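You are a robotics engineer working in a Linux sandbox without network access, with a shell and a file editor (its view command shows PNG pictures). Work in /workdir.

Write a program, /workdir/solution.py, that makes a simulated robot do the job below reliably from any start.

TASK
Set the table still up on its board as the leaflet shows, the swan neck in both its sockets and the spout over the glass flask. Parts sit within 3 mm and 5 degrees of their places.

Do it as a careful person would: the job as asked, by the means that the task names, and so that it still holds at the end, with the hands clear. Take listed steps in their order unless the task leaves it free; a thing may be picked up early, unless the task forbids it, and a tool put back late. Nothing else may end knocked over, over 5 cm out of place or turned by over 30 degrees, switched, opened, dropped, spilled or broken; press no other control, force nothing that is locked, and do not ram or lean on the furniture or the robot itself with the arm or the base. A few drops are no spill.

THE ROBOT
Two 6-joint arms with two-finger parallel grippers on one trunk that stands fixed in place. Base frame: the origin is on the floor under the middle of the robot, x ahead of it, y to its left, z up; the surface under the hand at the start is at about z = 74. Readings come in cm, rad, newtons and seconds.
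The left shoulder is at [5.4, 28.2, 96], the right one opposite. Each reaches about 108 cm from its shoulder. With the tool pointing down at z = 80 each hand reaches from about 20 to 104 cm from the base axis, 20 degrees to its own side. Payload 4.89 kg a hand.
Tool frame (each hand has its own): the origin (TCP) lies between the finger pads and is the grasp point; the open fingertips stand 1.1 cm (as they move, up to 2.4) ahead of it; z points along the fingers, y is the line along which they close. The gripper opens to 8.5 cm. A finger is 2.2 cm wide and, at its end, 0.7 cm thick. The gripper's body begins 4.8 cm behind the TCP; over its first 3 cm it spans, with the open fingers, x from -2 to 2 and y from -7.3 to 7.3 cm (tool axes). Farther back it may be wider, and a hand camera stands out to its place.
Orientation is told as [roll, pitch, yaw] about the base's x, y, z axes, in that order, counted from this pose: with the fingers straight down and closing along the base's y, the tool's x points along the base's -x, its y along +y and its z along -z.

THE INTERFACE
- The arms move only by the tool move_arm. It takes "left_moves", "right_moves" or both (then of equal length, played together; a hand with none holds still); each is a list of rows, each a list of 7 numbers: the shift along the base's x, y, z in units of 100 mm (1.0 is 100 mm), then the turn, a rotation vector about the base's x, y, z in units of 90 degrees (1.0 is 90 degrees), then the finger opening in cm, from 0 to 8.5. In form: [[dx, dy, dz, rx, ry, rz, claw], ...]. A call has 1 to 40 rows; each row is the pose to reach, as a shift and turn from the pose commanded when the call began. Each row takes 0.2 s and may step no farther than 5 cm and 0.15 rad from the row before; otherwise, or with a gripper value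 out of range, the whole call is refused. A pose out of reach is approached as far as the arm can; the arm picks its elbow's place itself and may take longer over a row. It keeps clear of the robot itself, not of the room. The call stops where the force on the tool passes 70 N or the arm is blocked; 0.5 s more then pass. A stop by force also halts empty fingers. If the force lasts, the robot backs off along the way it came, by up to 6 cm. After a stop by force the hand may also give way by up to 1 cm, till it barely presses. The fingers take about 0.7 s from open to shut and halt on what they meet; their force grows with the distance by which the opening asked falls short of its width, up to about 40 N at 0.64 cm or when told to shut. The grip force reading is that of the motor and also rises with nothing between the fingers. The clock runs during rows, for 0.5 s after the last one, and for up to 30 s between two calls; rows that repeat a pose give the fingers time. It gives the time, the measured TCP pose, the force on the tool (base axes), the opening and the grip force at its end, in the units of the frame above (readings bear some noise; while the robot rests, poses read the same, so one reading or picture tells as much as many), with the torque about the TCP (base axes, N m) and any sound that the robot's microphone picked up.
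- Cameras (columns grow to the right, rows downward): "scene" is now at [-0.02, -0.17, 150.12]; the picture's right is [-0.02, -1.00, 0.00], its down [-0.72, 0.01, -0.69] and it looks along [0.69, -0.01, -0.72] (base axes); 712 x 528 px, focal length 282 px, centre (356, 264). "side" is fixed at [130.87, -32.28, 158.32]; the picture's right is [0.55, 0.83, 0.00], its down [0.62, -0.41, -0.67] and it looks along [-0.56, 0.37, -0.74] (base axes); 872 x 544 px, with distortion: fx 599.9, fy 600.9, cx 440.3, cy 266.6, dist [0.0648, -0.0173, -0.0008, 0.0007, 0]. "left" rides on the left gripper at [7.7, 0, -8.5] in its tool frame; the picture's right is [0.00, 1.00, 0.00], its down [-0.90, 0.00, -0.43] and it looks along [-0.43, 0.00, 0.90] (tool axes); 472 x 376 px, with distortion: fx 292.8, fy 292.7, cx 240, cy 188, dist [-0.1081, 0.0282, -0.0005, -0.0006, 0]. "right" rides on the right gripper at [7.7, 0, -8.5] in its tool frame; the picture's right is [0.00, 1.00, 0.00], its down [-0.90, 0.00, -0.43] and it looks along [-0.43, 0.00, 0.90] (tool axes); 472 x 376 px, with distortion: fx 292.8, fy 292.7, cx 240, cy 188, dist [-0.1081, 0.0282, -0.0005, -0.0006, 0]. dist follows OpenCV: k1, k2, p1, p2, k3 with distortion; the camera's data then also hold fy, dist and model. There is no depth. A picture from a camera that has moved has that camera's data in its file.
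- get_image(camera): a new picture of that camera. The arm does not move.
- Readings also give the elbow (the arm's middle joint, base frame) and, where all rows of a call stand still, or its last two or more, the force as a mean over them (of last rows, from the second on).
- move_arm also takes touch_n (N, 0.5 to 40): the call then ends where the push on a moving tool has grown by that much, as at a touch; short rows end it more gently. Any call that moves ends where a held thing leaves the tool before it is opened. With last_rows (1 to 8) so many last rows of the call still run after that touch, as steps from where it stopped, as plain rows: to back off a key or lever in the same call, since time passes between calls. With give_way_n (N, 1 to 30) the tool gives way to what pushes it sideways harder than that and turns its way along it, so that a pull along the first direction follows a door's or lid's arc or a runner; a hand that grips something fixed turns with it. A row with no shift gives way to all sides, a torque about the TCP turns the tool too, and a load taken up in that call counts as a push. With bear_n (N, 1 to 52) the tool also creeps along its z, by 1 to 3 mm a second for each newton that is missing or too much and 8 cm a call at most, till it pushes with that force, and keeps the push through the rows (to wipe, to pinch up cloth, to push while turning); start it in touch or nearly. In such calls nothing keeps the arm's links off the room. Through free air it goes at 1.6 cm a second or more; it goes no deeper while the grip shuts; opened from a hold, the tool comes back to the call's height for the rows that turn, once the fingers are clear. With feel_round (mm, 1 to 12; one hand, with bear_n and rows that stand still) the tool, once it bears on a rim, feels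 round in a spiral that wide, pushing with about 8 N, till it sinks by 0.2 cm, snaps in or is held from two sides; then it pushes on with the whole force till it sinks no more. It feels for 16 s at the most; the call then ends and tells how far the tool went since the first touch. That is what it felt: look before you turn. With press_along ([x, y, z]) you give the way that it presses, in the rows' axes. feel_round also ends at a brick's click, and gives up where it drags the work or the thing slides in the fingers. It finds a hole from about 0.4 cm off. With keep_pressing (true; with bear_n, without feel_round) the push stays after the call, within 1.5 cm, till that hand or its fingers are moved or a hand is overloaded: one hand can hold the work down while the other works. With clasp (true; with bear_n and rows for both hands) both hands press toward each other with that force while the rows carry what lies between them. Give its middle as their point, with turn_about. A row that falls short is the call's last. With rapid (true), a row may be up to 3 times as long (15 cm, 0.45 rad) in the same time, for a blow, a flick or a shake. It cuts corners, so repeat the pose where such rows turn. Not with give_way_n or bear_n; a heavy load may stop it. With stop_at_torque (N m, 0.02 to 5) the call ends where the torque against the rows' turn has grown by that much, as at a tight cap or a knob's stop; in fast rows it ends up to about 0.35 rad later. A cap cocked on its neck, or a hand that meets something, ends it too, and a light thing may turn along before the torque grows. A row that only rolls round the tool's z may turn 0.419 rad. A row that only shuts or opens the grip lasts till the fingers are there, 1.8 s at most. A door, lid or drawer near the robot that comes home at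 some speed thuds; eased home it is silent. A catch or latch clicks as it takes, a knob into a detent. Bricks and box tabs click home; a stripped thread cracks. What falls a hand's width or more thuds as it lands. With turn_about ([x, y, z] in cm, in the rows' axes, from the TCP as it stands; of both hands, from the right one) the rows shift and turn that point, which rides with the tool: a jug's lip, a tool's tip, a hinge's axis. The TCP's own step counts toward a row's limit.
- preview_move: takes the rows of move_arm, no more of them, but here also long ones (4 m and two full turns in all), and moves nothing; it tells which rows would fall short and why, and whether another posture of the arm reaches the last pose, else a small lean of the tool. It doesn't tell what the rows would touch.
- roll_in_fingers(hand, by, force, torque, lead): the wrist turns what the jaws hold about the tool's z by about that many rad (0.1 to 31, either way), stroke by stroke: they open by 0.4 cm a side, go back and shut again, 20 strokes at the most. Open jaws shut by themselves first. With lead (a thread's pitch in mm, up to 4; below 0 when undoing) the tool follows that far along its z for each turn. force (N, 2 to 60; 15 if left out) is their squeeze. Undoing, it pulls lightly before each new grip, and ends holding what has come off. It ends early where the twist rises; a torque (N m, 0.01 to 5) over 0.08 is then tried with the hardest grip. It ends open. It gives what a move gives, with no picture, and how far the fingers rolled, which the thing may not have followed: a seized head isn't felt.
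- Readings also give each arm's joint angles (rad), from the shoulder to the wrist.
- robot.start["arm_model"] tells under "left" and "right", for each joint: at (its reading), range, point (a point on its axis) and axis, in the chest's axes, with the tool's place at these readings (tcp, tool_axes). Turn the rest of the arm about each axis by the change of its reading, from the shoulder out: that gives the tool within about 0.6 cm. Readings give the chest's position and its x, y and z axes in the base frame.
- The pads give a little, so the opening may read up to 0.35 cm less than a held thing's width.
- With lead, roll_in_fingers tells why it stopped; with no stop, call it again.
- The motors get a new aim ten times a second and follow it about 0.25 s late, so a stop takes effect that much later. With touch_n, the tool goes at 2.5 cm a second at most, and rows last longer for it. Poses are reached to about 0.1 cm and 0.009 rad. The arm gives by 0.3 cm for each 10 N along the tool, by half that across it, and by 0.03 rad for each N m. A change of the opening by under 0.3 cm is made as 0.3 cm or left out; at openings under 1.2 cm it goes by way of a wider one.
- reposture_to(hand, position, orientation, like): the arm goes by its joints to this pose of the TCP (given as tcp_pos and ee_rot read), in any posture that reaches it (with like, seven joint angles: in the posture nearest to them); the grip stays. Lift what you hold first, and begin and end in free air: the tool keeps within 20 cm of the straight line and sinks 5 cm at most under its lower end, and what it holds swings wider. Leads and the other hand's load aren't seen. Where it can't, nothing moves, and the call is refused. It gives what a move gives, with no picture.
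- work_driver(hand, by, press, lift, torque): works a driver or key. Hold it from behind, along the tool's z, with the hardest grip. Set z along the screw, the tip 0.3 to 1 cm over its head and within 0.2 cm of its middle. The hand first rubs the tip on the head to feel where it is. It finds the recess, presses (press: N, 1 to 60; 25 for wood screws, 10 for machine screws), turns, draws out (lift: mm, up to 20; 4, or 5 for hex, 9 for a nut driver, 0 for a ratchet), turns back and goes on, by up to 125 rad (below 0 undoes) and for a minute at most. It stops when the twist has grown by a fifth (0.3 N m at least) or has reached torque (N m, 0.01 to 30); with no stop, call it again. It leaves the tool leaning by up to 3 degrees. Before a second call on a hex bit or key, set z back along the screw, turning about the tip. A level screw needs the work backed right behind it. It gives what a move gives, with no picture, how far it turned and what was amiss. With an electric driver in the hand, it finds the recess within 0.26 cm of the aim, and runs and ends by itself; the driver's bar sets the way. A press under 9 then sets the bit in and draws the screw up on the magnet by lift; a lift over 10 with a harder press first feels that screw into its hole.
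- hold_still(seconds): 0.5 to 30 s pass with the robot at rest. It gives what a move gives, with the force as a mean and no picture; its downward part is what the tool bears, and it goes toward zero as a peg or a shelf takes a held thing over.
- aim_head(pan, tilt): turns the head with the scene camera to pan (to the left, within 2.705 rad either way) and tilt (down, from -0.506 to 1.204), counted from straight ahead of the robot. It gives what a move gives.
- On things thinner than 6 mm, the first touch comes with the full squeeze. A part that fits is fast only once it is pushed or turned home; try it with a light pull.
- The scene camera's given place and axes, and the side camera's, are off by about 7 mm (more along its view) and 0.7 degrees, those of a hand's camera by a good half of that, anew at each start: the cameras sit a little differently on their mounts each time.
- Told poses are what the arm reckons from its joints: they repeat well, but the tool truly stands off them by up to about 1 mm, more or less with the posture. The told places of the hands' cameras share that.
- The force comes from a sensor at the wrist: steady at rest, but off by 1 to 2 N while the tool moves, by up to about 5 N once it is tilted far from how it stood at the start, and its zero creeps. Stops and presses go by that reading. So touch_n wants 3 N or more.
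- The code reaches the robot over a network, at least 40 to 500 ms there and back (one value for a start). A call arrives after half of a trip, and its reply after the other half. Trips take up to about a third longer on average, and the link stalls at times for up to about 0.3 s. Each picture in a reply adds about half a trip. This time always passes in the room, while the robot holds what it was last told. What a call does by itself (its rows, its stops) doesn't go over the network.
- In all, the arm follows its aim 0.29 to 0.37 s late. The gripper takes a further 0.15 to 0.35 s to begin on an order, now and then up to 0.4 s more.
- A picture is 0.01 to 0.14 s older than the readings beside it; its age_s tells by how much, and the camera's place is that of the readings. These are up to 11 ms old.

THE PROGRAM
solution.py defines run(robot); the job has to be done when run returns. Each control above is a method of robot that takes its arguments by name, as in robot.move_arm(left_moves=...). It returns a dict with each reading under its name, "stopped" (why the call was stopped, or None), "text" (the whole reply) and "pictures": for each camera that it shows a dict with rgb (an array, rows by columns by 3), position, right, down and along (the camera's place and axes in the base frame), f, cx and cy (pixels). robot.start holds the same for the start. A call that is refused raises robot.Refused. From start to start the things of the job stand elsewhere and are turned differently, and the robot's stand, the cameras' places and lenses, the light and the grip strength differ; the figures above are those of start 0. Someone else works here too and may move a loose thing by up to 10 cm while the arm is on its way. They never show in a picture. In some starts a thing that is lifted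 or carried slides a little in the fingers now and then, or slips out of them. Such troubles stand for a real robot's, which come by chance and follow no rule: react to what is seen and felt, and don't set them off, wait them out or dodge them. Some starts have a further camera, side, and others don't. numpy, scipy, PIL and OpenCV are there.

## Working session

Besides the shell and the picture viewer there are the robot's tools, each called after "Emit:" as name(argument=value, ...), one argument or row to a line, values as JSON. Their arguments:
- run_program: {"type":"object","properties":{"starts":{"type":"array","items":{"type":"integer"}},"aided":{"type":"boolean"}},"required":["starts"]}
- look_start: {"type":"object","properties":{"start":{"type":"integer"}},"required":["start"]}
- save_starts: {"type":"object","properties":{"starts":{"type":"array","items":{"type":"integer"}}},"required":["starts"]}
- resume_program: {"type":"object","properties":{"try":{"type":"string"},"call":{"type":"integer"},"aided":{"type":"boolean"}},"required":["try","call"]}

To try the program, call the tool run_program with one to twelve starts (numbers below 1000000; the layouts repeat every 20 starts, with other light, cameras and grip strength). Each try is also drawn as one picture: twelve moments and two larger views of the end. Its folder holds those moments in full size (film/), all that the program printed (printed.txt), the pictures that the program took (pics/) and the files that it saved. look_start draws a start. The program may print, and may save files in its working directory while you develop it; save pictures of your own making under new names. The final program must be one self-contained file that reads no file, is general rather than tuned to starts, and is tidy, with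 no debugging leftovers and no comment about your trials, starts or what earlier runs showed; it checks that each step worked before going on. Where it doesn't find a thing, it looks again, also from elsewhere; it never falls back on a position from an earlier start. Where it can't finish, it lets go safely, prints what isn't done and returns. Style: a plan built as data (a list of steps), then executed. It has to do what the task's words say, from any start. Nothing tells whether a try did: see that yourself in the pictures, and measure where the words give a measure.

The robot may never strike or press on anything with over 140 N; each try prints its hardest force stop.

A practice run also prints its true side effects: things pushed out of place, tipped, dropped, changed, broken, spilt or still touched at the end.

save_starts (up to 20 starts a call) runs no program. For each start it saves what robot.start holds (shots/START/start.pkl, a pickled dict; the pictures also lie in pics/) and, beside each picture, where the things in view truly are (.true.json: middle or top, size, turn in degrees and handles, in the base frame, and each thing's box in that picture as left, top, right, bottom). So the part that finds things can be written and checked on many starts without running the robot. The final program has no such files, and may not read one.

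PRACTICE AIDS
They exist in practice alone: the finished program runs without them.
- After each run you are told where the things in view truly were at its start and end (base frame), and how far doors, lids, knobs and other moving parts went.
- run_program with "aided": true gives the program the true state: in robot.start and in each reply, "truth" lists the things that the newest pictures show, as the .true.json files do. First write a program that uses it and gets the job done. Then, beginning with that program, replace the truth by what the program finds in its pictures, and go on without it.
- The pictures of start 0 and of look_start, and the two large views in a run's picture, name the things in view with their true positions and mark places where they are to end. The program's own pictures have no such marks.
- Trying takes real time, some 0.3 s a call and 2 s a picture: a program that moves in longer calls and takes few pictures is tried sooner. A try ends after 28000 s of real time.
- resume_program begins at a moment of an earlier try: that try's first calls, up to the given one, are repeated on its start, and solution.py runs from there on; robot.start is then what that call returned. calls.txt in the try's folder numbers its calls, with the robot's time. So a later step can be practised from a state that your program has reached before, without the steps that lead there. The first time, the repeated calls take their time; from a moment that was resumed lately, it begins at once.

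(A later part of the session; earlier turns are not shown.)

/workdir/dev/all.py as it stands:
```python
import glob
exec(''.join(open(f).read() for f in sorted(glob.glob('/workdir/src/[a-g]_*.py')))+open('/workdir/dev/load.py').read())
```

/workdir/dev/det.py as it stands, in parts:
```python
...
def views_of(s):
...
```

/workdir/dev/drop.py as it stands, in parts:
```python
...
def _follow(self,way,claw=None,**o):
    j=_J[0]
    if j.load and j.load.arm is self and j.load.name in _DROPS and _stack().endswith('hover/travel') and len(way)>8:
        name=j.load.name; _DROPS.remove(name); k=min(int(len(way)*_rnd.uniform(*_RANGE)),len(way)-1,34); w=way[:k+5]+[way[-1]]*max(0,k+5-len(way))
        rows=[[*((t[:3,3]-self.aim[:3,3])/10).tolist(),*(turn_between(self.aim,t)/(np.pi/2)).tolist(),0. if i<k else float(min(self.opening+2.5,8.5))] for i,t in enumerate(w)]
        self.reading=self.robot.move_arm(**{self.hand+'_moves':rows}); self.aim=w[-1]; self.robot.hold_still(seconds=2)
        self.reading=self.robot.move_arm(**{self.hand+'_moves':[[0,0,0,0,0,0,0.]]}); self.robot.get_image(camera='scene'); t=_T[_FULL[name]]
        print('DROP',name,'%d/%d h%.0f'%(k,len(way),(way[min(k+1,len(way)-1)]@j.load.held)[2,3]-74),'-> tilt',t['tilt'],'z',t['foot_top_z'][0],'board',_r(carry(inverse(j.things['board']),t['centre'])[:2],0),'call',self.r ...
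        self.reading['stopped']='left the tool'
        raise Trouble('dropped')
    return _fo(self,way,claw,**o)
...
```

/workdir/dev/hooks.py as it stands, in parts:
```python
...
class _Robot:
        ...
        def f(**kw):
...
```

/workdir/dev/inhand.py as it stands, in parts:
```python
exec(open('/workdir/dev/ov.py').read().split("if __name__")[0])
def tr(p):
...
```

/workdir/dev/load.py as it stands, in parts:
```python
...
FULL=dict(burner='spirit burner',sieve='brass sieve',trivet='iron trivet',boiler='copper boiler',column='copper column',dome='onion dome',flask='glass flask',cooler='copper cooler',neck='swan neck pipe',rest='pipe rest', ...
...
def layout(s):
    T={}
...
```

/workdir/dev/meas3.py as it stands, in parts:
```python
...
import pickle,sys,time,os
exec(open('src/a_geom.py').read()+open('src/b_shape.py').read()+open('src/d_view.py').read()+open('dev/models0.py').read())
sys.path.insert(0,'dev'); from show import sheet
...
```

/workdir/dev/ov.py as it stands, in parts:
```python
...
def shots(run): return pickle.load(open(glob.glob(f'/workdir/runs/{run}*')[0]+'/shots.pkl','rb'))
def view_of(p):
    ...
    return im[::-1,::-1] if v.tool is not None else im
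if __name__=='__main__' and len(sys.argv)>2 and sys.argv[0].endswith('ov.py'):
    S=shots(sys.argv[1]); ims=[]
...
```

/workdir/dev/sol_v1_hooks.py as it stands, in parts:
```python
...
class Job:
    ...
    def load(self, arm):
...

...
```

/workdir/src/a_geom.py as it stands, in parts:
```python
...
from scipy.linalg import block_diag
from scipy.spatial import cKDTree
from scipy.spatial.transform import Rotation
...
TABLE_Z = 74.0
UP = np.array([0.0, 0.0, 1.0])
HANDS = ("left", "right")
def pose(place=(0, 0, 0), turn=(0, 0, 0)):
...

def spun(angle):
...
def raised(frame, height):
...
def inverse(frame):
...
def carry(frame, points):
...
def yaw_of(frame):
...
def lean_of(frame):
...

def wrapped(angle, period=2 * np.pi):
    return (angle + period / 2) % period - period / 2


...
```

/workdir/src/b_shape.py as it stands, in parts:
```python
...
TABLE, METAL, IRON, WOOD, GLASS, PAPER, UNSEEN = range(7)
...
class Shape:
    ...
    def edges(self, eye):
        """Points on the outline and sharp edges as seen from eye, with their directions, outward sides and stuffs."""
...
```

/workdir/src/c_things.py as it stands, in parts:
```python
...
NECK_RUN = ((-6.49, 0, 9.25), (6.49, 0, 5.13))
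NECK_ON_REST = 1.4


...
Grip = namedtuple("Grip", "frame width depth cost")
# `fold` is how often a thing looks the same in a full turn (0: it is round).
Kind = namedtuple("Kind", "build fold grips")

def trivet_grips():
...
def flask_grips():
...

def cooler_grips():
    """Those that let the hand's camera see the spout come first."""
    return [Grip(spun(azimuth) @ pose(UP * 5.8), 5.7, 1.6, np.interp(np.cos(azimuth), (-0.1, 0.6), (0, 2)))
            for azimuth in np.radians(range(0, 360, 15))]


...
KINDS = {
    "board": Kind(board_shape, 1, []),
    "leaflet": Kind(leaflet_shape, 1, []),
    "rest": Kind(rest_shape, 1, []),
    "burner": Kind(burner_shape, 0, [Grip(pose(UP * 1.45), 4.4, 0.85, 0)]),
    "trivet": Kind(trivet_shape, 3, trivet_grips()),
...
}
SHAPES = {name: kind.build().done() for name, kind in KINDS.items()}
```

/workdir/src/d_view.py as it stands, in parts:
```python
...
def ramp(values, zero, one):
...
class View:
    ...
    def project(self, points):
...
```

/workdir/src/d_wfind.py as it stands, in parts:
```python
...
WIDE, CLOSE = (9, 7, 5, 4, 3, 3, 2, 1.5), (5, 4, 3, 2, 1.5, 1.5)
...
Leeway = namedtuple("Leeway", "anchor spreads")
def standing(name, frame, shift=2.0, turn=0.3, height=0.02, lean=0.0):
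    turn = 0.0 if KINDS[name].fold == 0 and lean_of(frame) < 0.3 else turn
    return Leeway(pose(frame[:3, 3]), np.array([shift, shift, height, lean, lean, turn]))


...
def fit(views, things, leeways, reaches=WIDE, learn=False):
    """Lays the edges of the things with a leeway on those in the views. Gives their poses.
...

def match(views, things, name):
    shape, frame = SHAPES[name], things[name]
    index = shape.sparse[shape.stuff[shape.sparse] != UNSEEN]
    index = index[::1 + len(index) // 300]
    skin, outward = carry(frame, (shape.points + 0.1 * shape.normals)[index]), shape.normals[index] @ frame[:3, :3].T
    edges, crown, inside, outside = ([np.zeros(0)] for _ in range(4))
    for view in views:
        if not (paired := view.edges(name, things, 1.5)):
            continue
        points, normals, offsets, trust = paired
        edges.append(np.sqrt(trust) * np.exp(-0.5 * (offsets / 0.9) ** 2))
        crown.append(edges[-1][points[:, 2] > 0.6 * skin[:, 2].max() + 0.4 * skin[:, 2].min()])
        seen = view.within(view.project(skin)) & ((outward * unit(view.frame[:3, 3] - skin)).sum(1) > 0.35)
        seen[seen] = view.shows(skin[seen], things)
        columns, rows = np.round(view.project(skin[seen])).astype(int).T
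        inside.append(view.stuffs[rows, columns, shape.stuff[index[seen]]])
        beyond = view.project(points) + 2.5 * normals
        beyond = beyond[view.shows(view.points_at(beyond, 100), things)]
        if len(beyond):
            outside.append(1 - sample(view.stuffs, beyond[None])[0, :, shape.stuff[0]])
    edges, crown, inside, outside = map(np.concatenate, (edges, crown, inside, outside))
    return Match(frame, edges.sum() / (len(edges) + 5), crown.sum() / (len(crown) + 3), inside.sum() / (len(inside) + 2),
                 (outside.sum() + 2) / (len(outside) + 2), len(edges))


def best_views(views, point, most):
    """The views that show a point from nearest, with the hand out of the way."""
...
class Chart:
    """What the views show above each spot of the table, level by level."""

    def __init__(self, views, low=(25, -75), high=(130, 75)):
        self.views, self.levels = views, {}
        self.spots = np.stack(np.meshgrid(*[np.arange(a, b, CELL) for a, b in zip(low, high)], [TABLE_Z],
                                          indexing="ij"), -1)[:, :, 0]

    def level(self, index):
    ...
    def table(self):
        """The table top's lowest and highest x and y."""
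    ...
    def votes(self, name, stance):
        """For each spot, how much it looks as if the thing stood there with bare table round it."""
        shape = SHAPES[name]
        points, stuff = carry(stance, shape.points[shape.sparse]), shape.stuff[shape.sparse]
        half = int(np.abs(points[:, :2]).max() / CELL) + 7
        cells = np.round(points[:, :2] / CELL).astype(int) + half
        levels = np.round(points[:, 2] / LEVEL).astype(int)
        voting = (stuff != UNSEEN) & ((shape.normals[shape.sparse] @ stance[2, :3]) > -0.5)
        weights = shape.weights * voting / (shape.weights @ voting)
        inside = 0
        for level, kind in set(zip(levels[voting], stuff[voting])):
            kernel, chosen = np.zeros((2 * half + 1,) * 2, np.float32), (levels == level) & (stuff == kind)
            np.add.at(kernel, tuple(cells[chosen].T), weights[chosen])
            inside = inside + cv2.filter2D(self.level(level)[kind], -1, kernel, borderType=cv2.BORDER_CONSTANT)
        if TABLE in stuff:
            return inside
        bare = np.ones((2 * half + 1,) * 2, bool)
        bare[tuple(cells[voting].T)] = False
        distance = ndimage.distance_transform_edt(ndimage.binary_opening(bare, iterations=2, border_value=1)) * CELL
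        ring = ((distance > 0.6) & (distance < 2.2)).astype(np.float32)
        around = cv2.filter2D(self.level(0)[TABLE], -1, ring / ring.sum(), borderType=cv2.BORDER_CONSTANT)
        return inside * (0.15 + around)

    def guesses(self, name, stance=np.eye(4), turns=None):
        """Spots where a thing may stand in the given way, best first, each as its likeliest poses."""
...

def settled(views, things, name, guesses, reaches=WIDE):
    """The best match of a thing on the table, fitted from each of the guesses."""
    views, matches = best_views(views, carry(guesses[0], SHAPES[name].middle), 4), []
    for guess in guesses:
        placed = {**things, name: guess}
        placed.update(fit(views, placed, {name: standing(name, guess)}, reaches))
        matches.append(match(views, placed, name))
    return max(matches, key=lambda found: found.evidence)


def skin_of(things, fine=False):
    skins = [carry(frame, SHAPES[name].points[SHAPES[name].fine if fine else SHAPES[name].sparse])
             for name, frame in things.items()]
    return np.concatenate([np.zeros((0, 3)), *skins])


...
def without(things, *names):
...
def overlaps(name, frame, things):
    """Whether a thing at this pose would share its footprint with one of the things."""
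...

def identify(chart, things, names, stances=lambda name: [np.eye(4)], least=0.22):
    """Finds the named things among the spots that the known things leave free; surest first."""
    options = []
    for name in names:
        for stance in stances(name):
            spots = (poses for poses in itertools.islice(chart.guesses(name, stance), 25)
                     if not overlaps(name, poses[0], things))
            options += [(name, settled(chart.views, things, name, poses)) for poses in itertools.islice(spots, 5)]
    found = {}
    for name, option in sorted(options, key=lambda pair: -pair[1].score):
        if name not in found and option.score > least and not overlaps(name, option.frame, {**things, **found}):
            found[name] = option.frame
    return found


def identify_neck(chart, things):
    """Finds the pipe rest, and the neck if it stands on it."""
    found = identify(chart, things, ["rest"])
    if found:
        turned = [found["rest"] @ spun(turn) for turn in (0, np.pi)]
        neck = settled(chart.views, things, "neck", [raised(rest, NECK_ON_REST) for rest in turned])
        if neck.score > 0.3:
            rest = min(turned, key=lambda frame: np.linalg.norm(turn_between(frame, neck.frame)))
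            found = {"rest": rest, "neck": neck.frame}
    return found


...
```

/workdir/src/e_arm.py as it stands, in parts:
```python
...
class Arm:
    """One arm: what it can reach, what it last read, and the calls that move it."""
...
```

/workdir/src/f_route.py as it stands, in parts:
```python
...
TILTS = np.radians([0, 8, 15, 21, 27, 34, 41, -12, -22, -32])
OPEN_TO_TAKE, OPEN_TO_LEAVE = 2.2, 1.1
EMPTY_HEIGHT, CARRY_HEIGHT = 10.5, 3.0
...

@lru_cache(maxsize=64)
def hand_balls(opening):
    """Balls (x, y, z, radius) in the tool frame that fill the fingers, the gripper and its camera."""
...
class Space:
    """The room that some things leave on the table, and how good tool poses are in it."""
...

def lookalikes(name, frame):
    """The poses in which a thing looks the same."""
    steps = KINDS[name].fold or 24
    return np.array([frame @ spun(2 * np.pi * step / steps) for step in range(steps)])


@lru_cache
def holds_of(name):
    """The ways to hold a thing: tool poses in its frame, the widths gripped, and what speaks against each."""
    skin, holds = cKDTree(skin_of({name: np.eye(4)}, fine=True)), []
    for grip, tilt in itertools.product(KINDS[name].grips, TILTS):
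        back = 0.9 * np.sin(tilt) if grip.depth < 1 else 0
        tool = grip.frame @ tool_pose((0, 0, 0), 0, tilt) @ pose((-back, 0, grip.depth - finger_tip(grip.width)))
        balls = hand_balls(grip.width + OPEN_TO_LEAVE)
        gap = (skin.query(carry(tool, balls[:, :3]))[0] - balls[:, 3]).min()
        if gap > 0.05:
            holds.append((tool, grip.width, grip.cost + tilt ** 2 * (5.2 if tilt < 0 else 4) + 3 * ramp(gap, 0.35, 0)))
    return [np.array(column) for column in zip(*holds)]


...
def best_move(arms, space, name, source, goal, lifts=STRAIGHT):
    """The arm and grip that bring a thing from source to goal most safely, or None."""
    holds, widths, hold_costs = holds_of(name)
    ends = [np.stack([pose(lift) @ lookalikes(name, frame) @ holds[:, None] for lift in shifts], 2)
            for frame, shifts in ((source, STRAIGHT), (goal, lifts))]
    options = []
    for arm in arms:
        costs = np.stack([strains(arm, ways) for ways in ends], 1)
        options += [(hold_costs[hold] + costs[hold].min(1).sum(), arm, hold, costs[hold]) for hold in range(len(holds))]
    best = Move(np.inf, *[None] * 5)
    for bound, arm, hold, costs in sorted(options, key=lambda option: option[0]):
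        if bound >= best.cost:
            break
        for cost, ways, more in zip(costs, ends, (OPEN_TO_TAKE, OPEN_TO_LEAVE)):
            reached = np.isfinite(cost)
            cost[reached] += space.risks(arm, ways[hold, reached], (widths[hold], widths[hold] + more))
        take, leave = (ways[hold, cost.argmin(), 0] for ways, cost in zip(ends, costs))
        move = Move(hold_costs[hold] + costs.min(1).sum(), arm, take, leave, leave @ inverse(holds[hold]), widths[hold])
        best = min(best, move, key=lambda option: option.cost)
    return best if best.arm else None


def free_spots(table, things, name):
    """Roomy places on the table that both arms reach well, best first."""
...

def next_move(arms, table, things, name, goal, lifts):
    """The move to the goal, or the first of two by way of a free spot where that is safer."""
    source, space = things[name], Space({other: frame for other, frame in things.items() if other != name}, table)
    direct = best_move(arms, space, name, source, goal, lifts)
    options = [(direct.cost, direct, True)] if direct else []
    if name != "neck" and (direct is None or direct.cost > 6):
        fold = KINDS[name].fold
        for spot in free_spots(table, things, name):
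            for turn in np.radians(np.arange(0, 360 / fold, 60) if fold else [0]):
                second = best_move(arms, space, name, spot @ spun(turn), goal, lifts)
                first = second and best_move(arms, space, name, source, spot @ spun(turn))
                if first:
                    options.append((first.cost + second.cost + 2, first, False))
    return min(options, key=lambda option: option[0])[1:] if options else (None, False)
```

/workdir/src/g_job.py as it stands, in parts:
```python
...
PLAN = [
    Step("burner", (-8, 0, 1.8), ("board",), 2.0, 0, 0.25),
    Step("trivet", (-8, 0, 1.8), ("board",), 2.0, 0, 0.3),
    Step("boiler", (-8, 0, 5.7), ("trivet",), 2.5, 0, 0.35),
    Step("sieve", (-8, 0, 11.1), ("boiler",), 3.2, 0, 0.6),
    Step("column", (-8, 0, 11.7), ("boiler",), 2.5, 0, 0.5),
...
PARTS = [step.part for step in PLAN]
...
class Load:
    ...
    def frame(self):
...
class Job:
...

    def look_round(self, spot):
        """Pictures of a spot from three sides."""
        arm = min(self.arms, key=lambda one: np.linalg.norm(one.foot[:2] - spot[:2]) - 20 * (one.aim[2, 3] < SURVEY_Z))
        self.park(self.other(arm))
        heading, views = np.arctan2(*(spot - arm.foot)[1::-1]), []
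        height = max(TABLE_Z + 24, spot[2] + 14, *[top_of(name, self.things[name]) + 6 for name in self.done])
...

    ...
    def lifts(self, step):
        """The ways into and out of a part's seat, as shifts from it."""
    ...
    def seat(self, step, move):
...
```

```bash
cd /workdir && python - <<'E'
p='src/a_geom.py'; s=open(p).read()
s=s.replace("import cKDTree","import ConvexHull, cKDTree")
open(p,'w').write(s)
p='src/c_things.py'; s=open(p).read()
s=s.replace("NECK_ON_REST = 1.4\n","NECK_ON_REST, BOARD_TOP = 1.4, 1.56\n")
open(p,'w').write(s)
p='src/d_wfind.py'; s=open(p).read()
def rep(a,b,new):
    global s
    i=s.index(a); j=s.index(b,i); s=s[:i]+new+s[j:]
s=s.replace('''        around = cv2.filter2D(self.level(0)[TABLE], -1, ring / ring.sum(), borderType=cv2.BORDER_CONSTANT)
''','''        ground = np.minimum(self.level(0)[TABLE] + self.level(1)[WOOD] * self.on_wood, 1)
        around = cv2.filter2D(ground, -1, ring / ring.sum(), borderType=cv2.BORDER_CONSTANT)
''')
s=s.replace('''    def __init__(self, views, low=(25, -75), high=(130, 75)):
        self.views, self.levels = views, {}
''','''    def __init__(self, views, low=(25, -75), high=(130, 75), on_wood=False):
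        self.views, self.on_wood, self.levels = views, on_wood, {}
''')
rep('def settled','def skin_of','''def settled(views, things, name, guesses, reaches=WIDE, **spreads):
    """The best match of a thing, fitted from each of the guesses."""
    views, matches = best_views(views, carry(guesses[0], SHAPES[name].middle), 4), []
    for guess in guesses:
        placed = {**things, name: guess}
        placed.update(fit(views, placed, {name: standing(name, guess, **spreads)}, reaches))
        matches.append(match(views, placed, name))
    return max(matches, key=lambda found: found.evidence)


''')
rep('def identify(','def identify_neck','''def identify(chart, things, names, least=0.22):
    """Finds the named things upright on the spots that the known things leave free; surest first."""
    options = []
    for name in names:
        spots = (poses for poses in itertools.islice(chart.guesses(name), 25) if not overlaps(name, poses[0], things))
        options += [(name, settled(chart.views, things, name, poses)) for poses in itertools.islice(spots, 5)]
    found = {}
    for name, option in sorted(options, key=lambda pair: -pair[1].score):
        if name not in found and option.score > least and not overlaps(name, option.frame, {**things, **found}):
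            found[name] = option.frame
    return found


@lru_cache
def stances_of(name):
    """The poses in which a part can rest on a flat top at the origin."""
    shape, stances = SHAPES[name], [np.eye(4)]
    middle = shape.points[shape.fine].mean(0)
    planes = ConvexHull(shape.points[shape.sparse] - middle).equations
    feet = -planes[:, :3] * planes[:, 3:]
    stable = planes[(feet @ planes[:, :3].T + planes[:, 3]).max(1) < 0.02]
    for *down, depth in stable[np.argsort(-stable[:, 3])]:
        ups = np.array([stance[2, :3] for stance in stances])
        if (lookalikes(name, np.eye(4))[:, :3, :3] @ down @ ups.T).min() > -np.cos(0.5):
            turn = pose(turn=Rotation.align_vectors([-UP], [down])[0].as_rotvec())
            stances.append(pose(-depth * UP) @ turn @ pose(-middle))
    return stances


def clashes(name, frame, things):
    """Whether a thing at this pose would pass through one of the things or the table."""
    skin = skin_of({name: frame})
    gaps, _ = cKDTree(skin_of(without(things, "board"), fine=True)).query(skin)
    return (gaps < 0.3).mean() > 0.12 or skin[:, 2].min() < TABLE_Z - 0.6


def identify_fallen(chart, things, name):
    """The best match of a part that may lie in any way on the table or the board."""
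    options = []
    for stance, height in itertools.product(stances_of(name), (0, BOARD_TOP)):
        def possible(frame):
            over = np.abs(carry(inverse(things["board"]) @ frame, SHAPES[name].middle)[:2]) - (14.5, 6.5)
            return (over.max() < 1 if height else over.max() > -1) and not clashes(name, frame, things)

        spots = filter(lambda poses: possible(poses[0]), chart.guesses(name, raised(stance, height)))
        options += [settled(chart.views, things, name, poses[:3], (13, 11, *WIDE), height=0.5, lean=0.15)
                    for poses in itertools.islice(spots, 4)]
    return sorted((option for option in options if not clashes(name, option.frame, things)), key=lambda option: -option.score)


''')
s=s.replace('''def skin_of(''','''def lookalikes(name, frame):
    """The poses in which a thing looks the same."""
    steps = KINDS[name].fold or 24
    return np.array([frame @ spun(2 * np.pi * step / steps) for step in range(steps)])


def skin_of(''',1)
s=s.replace('''    turn = 0.0 if KINDS[name].fold == 0 and lean_of(frame) < 0.3 else turn
    return Leeway(pose(frame[:3, 3]), ''','''    turn = 0.0 if KINDS[name].fold == 0 and lean_of(frame) < 0.3 else turn
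    return Leeway(pose(frame[:3, 3]), ''')
open(p,'w').write(s)
p='src/f_route.py'; s=open(p).read()
rep('def lookalikes','@lru_cache\ndef holds_of','')
open(p,'w').write(s)
E
cat > dev/stray.py <<'E'
exec(open('/workdir/dev/ov.py').read().split("if __name__")[0])
def rounds(run):
    S=shots(run); seen=set(); i=0
    while i<len(S):
        if S[i]['tag'].endswith('look_round'):
            P=S[i:i+3]; i+=3; t=[t for p in P for t in p['truth'] if t['name']==FULL[p['part']]]
            key=(P[0]['part'],str(t[0]['centre']) if t else '')
            if key not in seen and P[0]['held'] is None: seen.add(key); yield i-3,P,(t[0] if t else None)
        else: i+=1
def report(name,o,t): return 's%.2f e%.2f c%.2f i%.2f o%.2f d%.1f lean%.0f z%.1f'%(o.score,o.edges,o.crown,o.inside,o.outside,np.linalg.norm((carry(o.frame,SHAPES[name].middle)-t['centre'])[:2]),np.degrees(lean_of(o.frame)),skin_of({name:o.frame})[:,2].min())
if __name__=='__main__' and sys.argv[0].endswith('stray.py'):
  for run in sys.argv[1:]:
    for i,P,t in rounds(run):
        name=P[0]['part']; T=without(P[0]['things'],name); V=[view_of(p) for p in P]; t0=time.time()
        if t is None: continue
        spot=np.mean([p['tool'][:2,3] for p in P],0); O=identify_fallen(Chart(V,spot-25,spot+25,True),T,name)
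        print(run,i,name,'tilt',t['tilt'],t['foot_top_z'][0],'%.0fs'%(time.time()-t0),' | '.join(report(name,o,t) for o in O[:3]),flush=True)
E
python - <<'E'
exec(open('/workdir/dev/all.py').read())
for k in PARTS: print(k,[(round(np.degrees(lean_of(s))),np.round(s[2,:2],1).tolist()) for s in stances_of(k)])
E
(python dev/stray.py 020_start1 020_start6 020_start8 >/tmp/o1 & python dev/stray.py 020_start4 > /tmp/o2; wait; cat /tmp/o1 /tmp/o2)
```

```text
burner [(0, [0.0, 0.0]), (144, [-0.6, -0.1]), (90, [-1.0, -0.1]), (180, [-0.0, 0.0])]
trivet [(0, [0.0, 0.0]), (180, [-0.0, 0.0]), (55, [0.0, 0.8]), (79, [1.0, 0.0]), (81, [0.6, 0.8]), (90, [0.1, 1.0])]
boiler [(0, [0.0, 0.0]), (180, [-0.0, 0.0]), (118, [0.9, 0.1]), (65, [0.8, -0.4])]
sieve [(0, [0.0, 0.0]), (122, [-0.8, -0.3]), (77, [-1.0, -0.0])]
column [(0, [0.0, 0.0]), (180, [-0.0, 0.0]), (90, [-0.9, 0.5])]
dome [(0, [0.0, 0.0]), (129, [-0.6, -0.5]), (63, [-0.8, 0.4]), (180, [-0.0, 0.0]), (91, [-0.8, -0.7])]
flask [(0, [0.0, 0.0]), (90, [1.0, 0.2]), (180, [-0.0, 0.0])]
cooler [(0, [0.0, 0.0]), (90, [-0.4, 0.9]), (90, [-0.4, -0.9]), (90, [0.1, -1.0]), (90, [0.2, 1.0]), (90, [0.6, -0.8]), (90, [0.7, 0.7]), (90, [0.9, -0.4]), (90, [1.0, 0.3]), (144, [0.0, 0.6]), (144, [0.1, -0.6]), (144, [0.5, 0.3]), (144, [0.5, -0.3]), (180, [-0.0, 0.0])]
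neck [(0, [0.0, 0.0]), (96, [-0.0, 1.0]), (96, [-0.0, -1.0])]
020_start1 20 burner tilt 11 75.7 6s s0.70 e0.70 c0.71 i0.91 o0.93 d0.3 lean171 z74.7 | s0.62 e0.62 c0.66 i0.90 o0.97 d0.5 lean164 z74.7 | s0.57 e0.57 c0.52 i0.92 o0.91 d0.3 lean149 z75.2
020_start6 20 burner tilt 0 75.8 6s s0.81 e0.81 c0.84 i0.91 o0.98 d0.0 lean178 z74.3 | s0.80 e0.80 c0.87 i0.91 o0.96 d0.0 lean179 z74.2 | s0.72 e0.72 c0.77 i0.90 o0.97 d0.2 lean173 z74.2
020_start8 20 burner tilt 0 75.8 6s s0.76 e0.76 c0.78 i0.88 o0.99 d0.2 lean178 z74.3 | s0.60 e0.60 c0.61 i0.86 o0.98 d0.2 lean147 z75.1 | s0.59 e0.59 c0.37 i0.89 o1.00 d0.1 lean1 z75.8
020_start4 20 burner tilt 0 74.0 9s s0.58 e0.58 c0.38 i0.90 o0.99 d0.1 lean0 z73.9 | s0.52 e0.59 c0.58 i0.57 o1.00 d22.7 lean170 z74.0 | s0.51 e0.58 c0.53 i0.57 o1.00 d23.4 lean147 z74.1
020_start4 28 burner tilt 0 74.0 8s s0.42 e0.43 c0.47 i0.67 o1.00 d27.7 lean148 z75.4 | s0.37 e0.39 c0.45 i0.66 o1.00 d26.5 lean138 z76.3 | s0.35 e0.38 c0.40 i0.61 o1.00 d27.2 lean175 z76.4
020_start4 43 trivet tilt 0 75.8 13s s0.50 e0.72 c0.72 i0.39 o1.00 d0.1 lean1 z75.6 | s0.20 e0.32 c0.28 i0.32 o0.94 d0.4 lean81 z75.3 | s0.20 e0.36 c0.33 i0.38 o0.75 d25.7 lean42 z74.1
020_start4 59 trivet tilt 0 75.8 16s s0.62 e0.78 c0.80 i0.50 o1.00 d0.1 lean1 z75.6 | s0.22 e0.36 c0.38 i0.37 o0.84 d0.7 lean55 z75.6 | s0.17 e0.36 c0.34 i0.30 o0.77 d0.6 lean80 z75.5
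020_start4 67 boiler tilt 0 74.0 9s s0.54 e0.55 c0.55 i0.94 o0.88 d0.1 lean1 z73.9 | s0.28 e0.35 c0.52 i0.65 o0.80 d16.3 lean8 z74.9 | s0.27 e0.29 c0.33 i0.64 o0.89 d16.7 lean110 z75.2
020_start4 82 sieve tilt 0 74.0 4s s0.83 e0.83 c0.73 i0.88 o0.99 d0.1 lean1 z73.9 | s0.56 e0.56 c0.27 i0.73 o1.00 d26.9 lean4 z75.6 | s0.38 e0.41 c0.49 i0.64 o1.00 d28.3 lean4 z75.3
020_start4 97 column tilt 0 74.0 2s s0.42 e0.56 c0.51 i0.86 o0.73 d0.2 lean2 z73.7 | s0.29 e0.45 c0.42 i0.88 o0.66 d0.1 lean177 z74.2 | s0.26 e0.35 c0.32 i0.78 o0.72 d0.1 lean92 z73.8
020_start4 112 dome tilt 0 74.0 14s s0.80 e0.80 c0.73 i0.91 o0.95 d0.1 lean0 z74.0 | s0.40 e0.48 c0.74 i0.61 o0.85 d23.0 lean80 z76.2 | s0.37 e0.42 c0.61 i0.58 o0.97 d23.6 lean64 z75.7
020_start4 127 flask tilt 0 74.0 1s s0.52 e0.65 c0.64 i0.50 o0.97 d0.1 lean2 z74.7 | s0.20 e0.29 c0.26 i0.38 o0.93 d0.7 lean93 z74.0
020_start4 143 cooler tilt 90 72.8 33s s0.62 e0.69 c0.70 i0.75 o0.83 d0.1 lean93 z73.7 | s0.60 e0.70 c0.72 i0.83 o0.80 d0.3 lean92 z73.7 | s0.59 e0.64 c0.56 i0.80 o0.85 d2.8 lean92 z73.7
```

```bash
cd /workdir && python - <<'E'
p='src/d_wfind.py'; s=open(p).read()
def rep(a,b,new):
    global s
    i=s.index(a); j=s.index(b,i); s=s[:i]+new+s[j:]
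s=s.replace('''        if (lookalikes(name, np.eye(4))[:, :3, :3] @ down @ ups.T).min() > -np.cos(0.5):''','''        if down[2] < 0.7 and (lookalikes(name, np.eye(4))[:, :3, :3] @ down @ ups.T).min() > -np.cos(0.5):''')
s=s.replace('''    return stances


''','''    return stances[:5]


''')
s=s.replace('''    """The poses in which a part can rest on a flat top at the origin."""''','''    """The likeliest poses in which a part can rest on a flat top at the origin."""''')
s=s.replace("edges.append(np.sqrt(trust) * np.exp(-0.5 * (offsets / 0.9) ** 2))","edges.append(agreement(offsets, trust))")
s=s.replace('''def match(views''','''def agreement(offsets, trust):
    return np.sqrt(trust) * np.exp(-0.5 * (offsets / 0.9) ** 2)


def match(views''')
rep('def clashes','def identify_neck','''def beyond_board(board, points):
    """How far points lie outside the board's outline."""
    return (np.abs(carry(inverse(board), points)[..., :2]) - (14.5, 6.5)).max(-1)


def identify_fallen(chart, things, name):
    """Finds a part in any pose on the table or the board, by edges that the other things don't account for."""
    views, solid = chart.views, cKDTree(skin_of(without(things, "board"), fine=True))
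    known = [cKDTree(np.concatenate([np.zeros((1, 2))] + [view.project(paired[0]) for other in things
                                                          if (paired := view.edges(other, things, 0.5))]))
             for view in views]

    def possible(frame, give):
        skin = skin_of({name: frame})
        floor = TABLE_Z + BOARD_TOP * (beyond_board(things["board"], skin) < -give)
        return (solid.query(skin)[0] < 0.3).mean() < 0.12 and (skin[:, 2] - floor).min() > -0.6

    def evidence(frame):
        total = 0
        for view, tree in zip(views, known):
            if paired := view.edges(name, {**things, name: frame}, 1.5):
                total += (agreement(*paired[2:]) - 0.3)[tree.query(view.project(paired[0]))[0] > 2].sum()
        return total

    options = []
    for stance, height in itertools.product(stances_of(name), (0, BOARD_TOP)):
        spots = (poses for poses in chart.guesses(name, raised(stance, height)) if possible(poses[0], 2)
                 and not (height and beyond_board(things["board"], carry(poses[0], SHAPES[name].middle)) > 1.5))
        options += [settled(views, things, name, poses[:3], (13, 11, *WIDE), height=0.5, lean=0.15)
                    for poses in itertools.islice(spots, 4)]
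    return sorted(((evidence(o.frame), o) for o in options if possible(o.frame, 0.5)), key=lambda pair: -pair[0])


''')
open(p,'w').write(s)
p='dev/stray.py'; s=open(p).read()
s=s.replace("' | '.join(report(name,o,t) for o in O[:3])","' | '.join('%.0f '%e+report(name,o,t) for e,o in O[:3])").replace(" c%.2f i%.2f o%.2f"," n%d").replace("o.crown,o.inside,o.outside","o.points")
open(p,'w').write(s)
E
(python dev/stray.py 020_start1 020_start6 020_start8 019_start2 019_start9 >/tmp/o1 & python dev/stray.py 020_start4 > /tmp/o2; wait; cat /tmp/o1 /tmp/o2)
```

```text
020_start1 20 burner tilt 11 75.7 2s 75 s0.49 e0.49 n497 d0.1 lean7 z75.9 | 43 s0.29 e0.42 n428 d0.7 lean71 z75.0 | 0 s0.00 e0.00 n0 d13.0 lean90 z75.6
020_start6 20 burner tilt 0 75.8 2s 150 s0.62 e0.62 n495 d0.0 lean1 z75.7 | 52 s0.39 e0.44 n397 d0.6 lean83 z75.4 | 7 s0.43 e0.50 n117 d15.6 lean93 z75.5
020_start8 20 burner tilt 0 75.8 2s 133 s0.59 e0.59 n502 d0.1 lean1 z75.8 | 47 s0.43 e0.43 n367 d0.8 lean93 z75.2 | 5 s0.39 e0.43 n118 d17.2 lean93 z75.3
019_start2 55 dome tilt 0 74.0 6s 239 s0.78 e0.78 n487 d0.0 lean0 z73.9 | -2 s0.38 e0.42 n263 d18.2 lean59 z76.7 | -6 s0.26 e0.31 n161 d20.4 lean131 z75.2
019_start9 54 dome tilt 0 74.0 7s 188 s0.68 e0.68 n482 d0.1 lean5 z73.7 | 75 s0.34 e0.45 n485 d0.4 lean129 z73.5 | 2 s0.15 e0.30 n165 d28.6 lean60 z74.2
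019_start9 64 dome tilt 0 89.7 5s 0 s0.15 e0.29 n204 d26.6 lean78 z74.7 | -2 s0.39 e0.44 n192 d13.1 lean79 z76.6 | -2 s0.25 e0.40 n90 d16.1 lean7 z75.2
019_start9 82 cooler tilt 0 81.8 6s -4 s0.09 e0.36 n318 d1.4 lean92 z75.3 | -6 s0.30 e0.36 n399 d2.0 lean89 z75.7 | -9 s0.32 e0.36 n315 d2.0 lean91 z75.7
020_start4 20 burner tilt 0 74.0 4s 135 s0.58 e0.58 n480 d0.1 lean0 z73.9 | 88 s0.06 e0.47 n492 d12.2 lean7 z74.2 | 72 s0.05 e0.50 n348 d12.1 lean105 z73.9
020_start4 28 burner tilt 0 74.0 3s 58 s0.03 e0.43 n443 d21.9 lean12 z73.7 | 15 s0.34 e0.37 n226 d26.5 lean98 z75.3 | 13 s0.24 e0.33 n380 d31.6 lean84 z75.5
020_start4 43 trivet tilt 0 75.8 10s 395 s0.50 e0.72 n1132 d0.1 lean1 z75.6 | 17 s0.20 e0.36 n489 d25.7 lean42 z74.1 | -14 s0.20 e0.32 n940 d0.4 lean81 z75.3
020_start4 59 trivet tilt 0 75.8 12s 434 s0.62 e0.78 n1133 d0.1 lean1 z75.6 | 24 s0.22 e0.36 n1130 d0.7 lean55 z75.6 | 12 s0.16 e0.35 n981 d1.4 lean92 z75.3
020_start4 67 boiler tilt 0 74.0 6s 318 s0.54 e0.55 n1244 d0.1 lean1 z73.9 | -34 s0.27 e0.29 n459 d16.7 lean110 z75.2 | -49 s0.18 e0.27 n639 d11.6 lean70 z75.7
020_start4 82 sieve tilt 0 74.0 4s 150 s0.83 e0.83 n275 d0.1 lean1 z73.9 | 4 s0.36 e0.42 n65 d28.6 lean119 z75.4 | 0 s0.00 e0.00 n0 d32.1 lean0 z75.6
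020_start4 97 column tilt 0 74.0 1s 209 s0.42 e0.56 n790 d0.2 lean2 z73.7 | 28 s0.26 e0.35 n533 d0.1 lean92 z73.8 | 10 s0.19 e0.35 n465 d30.1 lean83 z74.3
020_start4 112 dome tilt 0 74.0 12s 251 s0.80 e0.80 n491 d0.1 lean0 z74.0 | 76 s0.31 e0.45 n501 d0.3 lean130 z73.4 | -7 s0.37 e0.42 n100 d23.6 lean64 z75.7
020_start4 127 flask tilt 0 74.0 1s 136 s0.52 e0.65 n376 d0.1 lean2 z74.7 | -1 s0.20 e0.29 n350 d0.7 lean93 z74.0
020_start4 143 cooler tilt 90 72.8 10s 188 s0.58 e0.66 n565 d0.4 lean92 z73.7 | 186 s0.59 e0.65 n575 d2.8 lean92 z73.8 | 181 s0.58 e0.64 n588 d3.0 lean92 z73.7
```

```bash
cd /workdir && python - <<'E'
p='src/d_wfind.py'; s=open(p).read()
def rep(a,b,new):
    global s
    i=s.index(a); j=s.index(b,i); s=s[:i]+new+s[j:]
s=s.replace('''def identify_fallen(chart, things, name):
    """Finds a part in any pose on the table or the board, by edges that the other things don't account for."""''','''def identify_fallen(chart, things, name, seat):
    """Finds a part in any pose on the table, the board or its seat, by edges that other things don't account for."""''')
rep("    options = []\n    for stance, height","def identify_neck",'''    askew = [raised(seat, 0.8) @ pose(turn=0.3 * spun(way)[:3, 0]) for way in np.radians(range(0, 360, 60))]
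    guesses = [[frame] for frame in askew if best_views(views, seat[:3, 3], 1)]
    for stance, height in itertools.product(stances_of(name), (0, BOARD_TOP)):
        spots = (poses[:3] for poses in chart.guesses(name, raised(stance, height)) if possible(poses[0], 2)
                 and not (height and beyond_board(things["board"], carry(poses[0], SHAPES[name].middle)) > 1.5))
        guesses += itertools.islice(spots, 4)
    options = [settled(views, things, name, poses, (13, 11, *WIDE), height=0.5, lean=0.15) for poses in guesses]
    merits = [evidence(option.frame) * ramp(option.score, 0, 0.3) * possible(option.frame, 0.5) for option in options]
    if max(merits, default=0) < 40:
        return {}
    frame = options[np.argmax(merits)].frame
    if lean_of(frame) < 0.14 and frame[2, 3] < TABLE_Z + 0.9 and beyond_board(things["board"], skin_of({name: frame})).min() > 0:
        frame = settled(views, things, name, [set_upright(frame, TABLE_Z)]).frame
    return {name: frame}


''')
open(p,'w').write(s)
p='src/a_geom.py'; s=open(p).read()
s=s.replace('''def wrapped(''','''def set_upright(frame, height):
    return pose((*frame[:2, 3], height), UP * yaw_of(frame))


def wrapped(''')
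open(p,'w').write(s)

p='src/c_things.py'; s=open(p).read()
s=s.replace('''# `fold` is how often a thing looks the same in a full turn (0: it is round).
Kind = namedtuple("Kind", "build fold grips")''','''# `fold` is how often a thing looks the same in a full turn (0: it is round). `lying` are its grips once it has toppled.
Kind = namedtuple("Kind", "build fold grips lying", defaults=((), ()))''')
rep('def cooler_grips','SHAPES = ','''def cooler_grips(height, depth):
    """Those that let the hand's camera see the spout come first."""
    return [Grip(spun(azimuth) @ pose(UP * height), 5.7, depth, np.interp(np.cos(azimuth), (-0.1, 0.6), (0, 2)))
            for azimuth in np.radians(range(0, 360, 15))]


def neck_grips():
    high, low = np.array(NECK_RUN)
    return [Grip(pose(high + share * (low - high)) @ spun(flip), 1.0, 1.5, 4 * abs(share - 0.47))
            for share in (0.47, 0.35, 0.6) for flip in (0, np.pi)]


def neck_leg_grips():
    return [Grip(pose(np.add(end, UP * 2.6)) @ spun(turn), 1.0, 0.6, 0)
            for end in NECK_ENDS for turn in (np.pi / 2, -np.pi / 2)]


def centred(height, width, depth):
    return [Grip(pose(UP * height), width, depth, 0)]


KINDS = {
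    "board": Kind(board_shape, 1),
    "leaflet": Kind(leaflet_shape, 1),
    "rest": Kind(rest_shape, 1),
    "burner": Kind(burner_shape, 0, centred(1.45, 4.4, 0.85), centred(1.3, 4.4, 0.8)),
    "trivet": Kind(trivet_shape, 3, trivet_grips(), trivet_grips()),
    "boiler": Kind(boiler_shape, 0, centred(6.5, 5.8, 0.8), centred(6.4, 5.8, 0.8)),
    "sieve": Kind(sieve_shape, 0, centred(2.75, 1.3, 1.3), centred(2.75, 1.3, 0.6)),
    "column": Kind(column_shape, 0, centred(3.6, 5.8, 1.5), centred(2.9, 5.8, 1.2)),
    "dome": Kind(dome_shape, 0, centred(5.3, 2.2, 0.85), centred(2.3, 6.85, 1.0)),
    "flask": Kind(flask_shape, 0, flask_grips(), centred(1.5, 3.9, 0.8)),
    "cooler": Kind(cooler_shape, 1, cooler_grips(5.8, 1.6), cooler_grips(4.6, 1.0)),
    "neck": Kind(neck_shape, 1, neck_grips(), neck_leg_grips()),
}
''')
open(p,'w').write(s)

p='src/f_route.py'; s=open(p).read()
s=s.replace('''OPEN_TO_TAKE, OPEN''','''STEEP_TILTS = np.radians([-90, -75, -60, -50, -40, -30, -15, 0, 15, 30, 40, 50, 60, 75])
OPEN_TO_TAKE, OPEN''')
s=s.replace('def holds_of(name):','def holds_of(name, lying):')
s=s.replace('''    for grip, tilt in itertools.product(KINDS[name].grips, TILTS):''','''    for grip, tilt in itertools.product(*((KINDS[name].lying, STEEP_TILTS) if lying else (KINDS[name].grips, TILTS))):''')
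s=s.replace("back = 0.9 * np.sin(tilt) if grip.depth < 1 else 0","back = 0.9 * np.sin(tilt) if grip.depth < 1 and not lying else 0")
s=s.replace("holds, widths, hold_costs = holds_of(name)","holds, widths, hold_costs = holds_of(name, toppled(source))")
s=s.replace("(widths[hold], widths[hold] + more))","(widths[hold], min(widths[hold] + more, 8.5)))")
s=s.replace('''@lru_cache
def holds_of''','''def toppled(frame):
    return lean_of(frame) > 0.7


@lru_cache
def holds_of''')
s=s[:s.index('def next_move')]+'''def next_move(arms, table, things, name, goal, lifts):
    """The move to the goal, or the first of two by way of a place aside where that is safer; and whether it is the last."""
    source, space = things[name], Space(without(things, name), table)
    righting = toppled(source) and name != "neck"
    direct = None if righting else best_move(arms, space, name, source, goal, lifts)
    options = [(direct.cost, direct, True)] if direct else []
    if direct is None or direct.cost > 6:
        for aside in places_aside(table, things, name, 60):
            first = best_move(arms, space, name, source, aside)
            second = first and best_move(arms, space, name, aside, goal, lifts)
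            if second:
                options.append((first.cost + second.cost + 2, first, False))
    return min(options, key=lambda option: option[0])[1:] if options else (None, False)
'''
s=s.replace('''def next_move''','''def places_aside(table, things, name, every):
    """Where a part can be set down: the neck on its rest, another on a free spot, turned in steps of so many degrees."""
    if name == "neck":
        return [raised(things["rest"], NECK_ON_REST)]
    return [spot @ spun(turn) for spot in free_spots(table, things, name) for turn in np.radians(range(0, 360, every))]


def next_move''')
s=s.replace("places_aside(table, things, name, 60):","places_aside(table, things, name, 60 if KINDS[name].fold else 360):")
open(p,'w').write(s)
E
cat > /tmp/t8.py <<'E'
exec(open('dev/det.py').read().split("if __name__")[0])
class R: pass
rng=np.random.default_rng(1)
for k in sys.argv[1:]:
  for st in stances_of(k)[1:3]:
    out=[]; t=time.time()
    for s in (21,24,26,29,31,33):
        T=layout(s); r=R(); r.start=pickle.load(open(f'shots/{s%20}/start.pkl','rb')); arms=[Arm(r,h) for h in HANDS]
        cams,V=views_of(s); O=Chart(V[:1]).table(); J=R(); J.things=T
        src=T[k][:3,3].copy(); src[2]=74
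        for q in PLAN:
            if q.part==k: break
            T[q.part]=T['board']@pose(q.seat)
        if k=='neck': src=np.array([O[0,0]+18,-12,74])
        T[k]=pose(src,UP*rng.uniform(0,7))@st
        m,fin=next_move(arms,O,T,k,T['board']@pose(q.seat),Job.lifts(J,q))
        out.append('none' if m is None else '%s%s %.0f>%.0f c%.0f'%('' if fin else '>',m.arm.hand[0],*[np.degrees(np.arctan2(-f[2,0],-f[2,2])) for f in (m.take,m.leave)],m.cost))
    print(k,round(np.degrees(lean_of(st))),'%.0fs'%(time.time()-t),' | '.join(out),flush=True)
E
(timeout 560 python /tmp/t8.py burner sieve column dome flask boiler > /tmp/o1 2>&1 & timeout 560 python /tmp/t8.py neck cooler > /tmp/o2 2>&1; wait; cat /tmp/o1 /tmp/o2)
```

```text
Traceback (most recent call last):
  File "/tmp/t8.py", line 1, in <module>
    exec(open('dev/det.py').read().split("if __name__")[0])
    ~~~~^^^^^^^^^^^^^^^^^^^^^^^^^^^^^^^^^^^^^^^^^^^^^^^^^^^
  File "<string>", line 1, in <module>
  File "<string>", line 2, in <module>
  File "<string>", line 1136
    for cost, ways, more in zip(costs, ends, (STEEP_TILTS = np.radians([-90, -75, -60, -50, -40, -30, -15, 0, 15, 30, 40, 50, 60, 75])
                                              ^^^^^^^^^^^^^^^^^^^^^^^^^^^^^^^^^^^^^^^^^^^^^^^^^^^^^^^^^^^^^^^^^^^^^^^^^^^^^^^^^^^^^^^^
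SyntaxError: invalid syntax. Maybe you meant '==' or ':=' instead of '='?
Traceback (most recent call last):
  File "/tmp/t8.py", line 1, in <module>
    exec(open('dev/det.py').read().split("if __name__")[0])
    ~~~~^^^^^^^^^^^^^^^^^^^^^^^^^^^^^^^^^^^^^^^^^^^^^^^^^^^
  File "<string>", line 1, in <module>
  File "<string>", line 2, in <module>
  File "<string>", line 1136
    for cost, ways, more in zip(costs, ends, (STEEP_TILTS = np.radians([-90, -75, -60, -50, -40, -30, -15, 0, 15, 30, 40, 50, 60, 75])
                                              ^^^^^^^^^^^^^^^^^^^^^^^^^^^^^^^^^^^^^^^^^^^^^^^^^^^^^^^^^^^^^^^^^^^^^^^^^^^^^^^^^^^^^^^^
SyntaxError: invalid syntax. Maybe you meant '==' or ':=' instead of '='?
```

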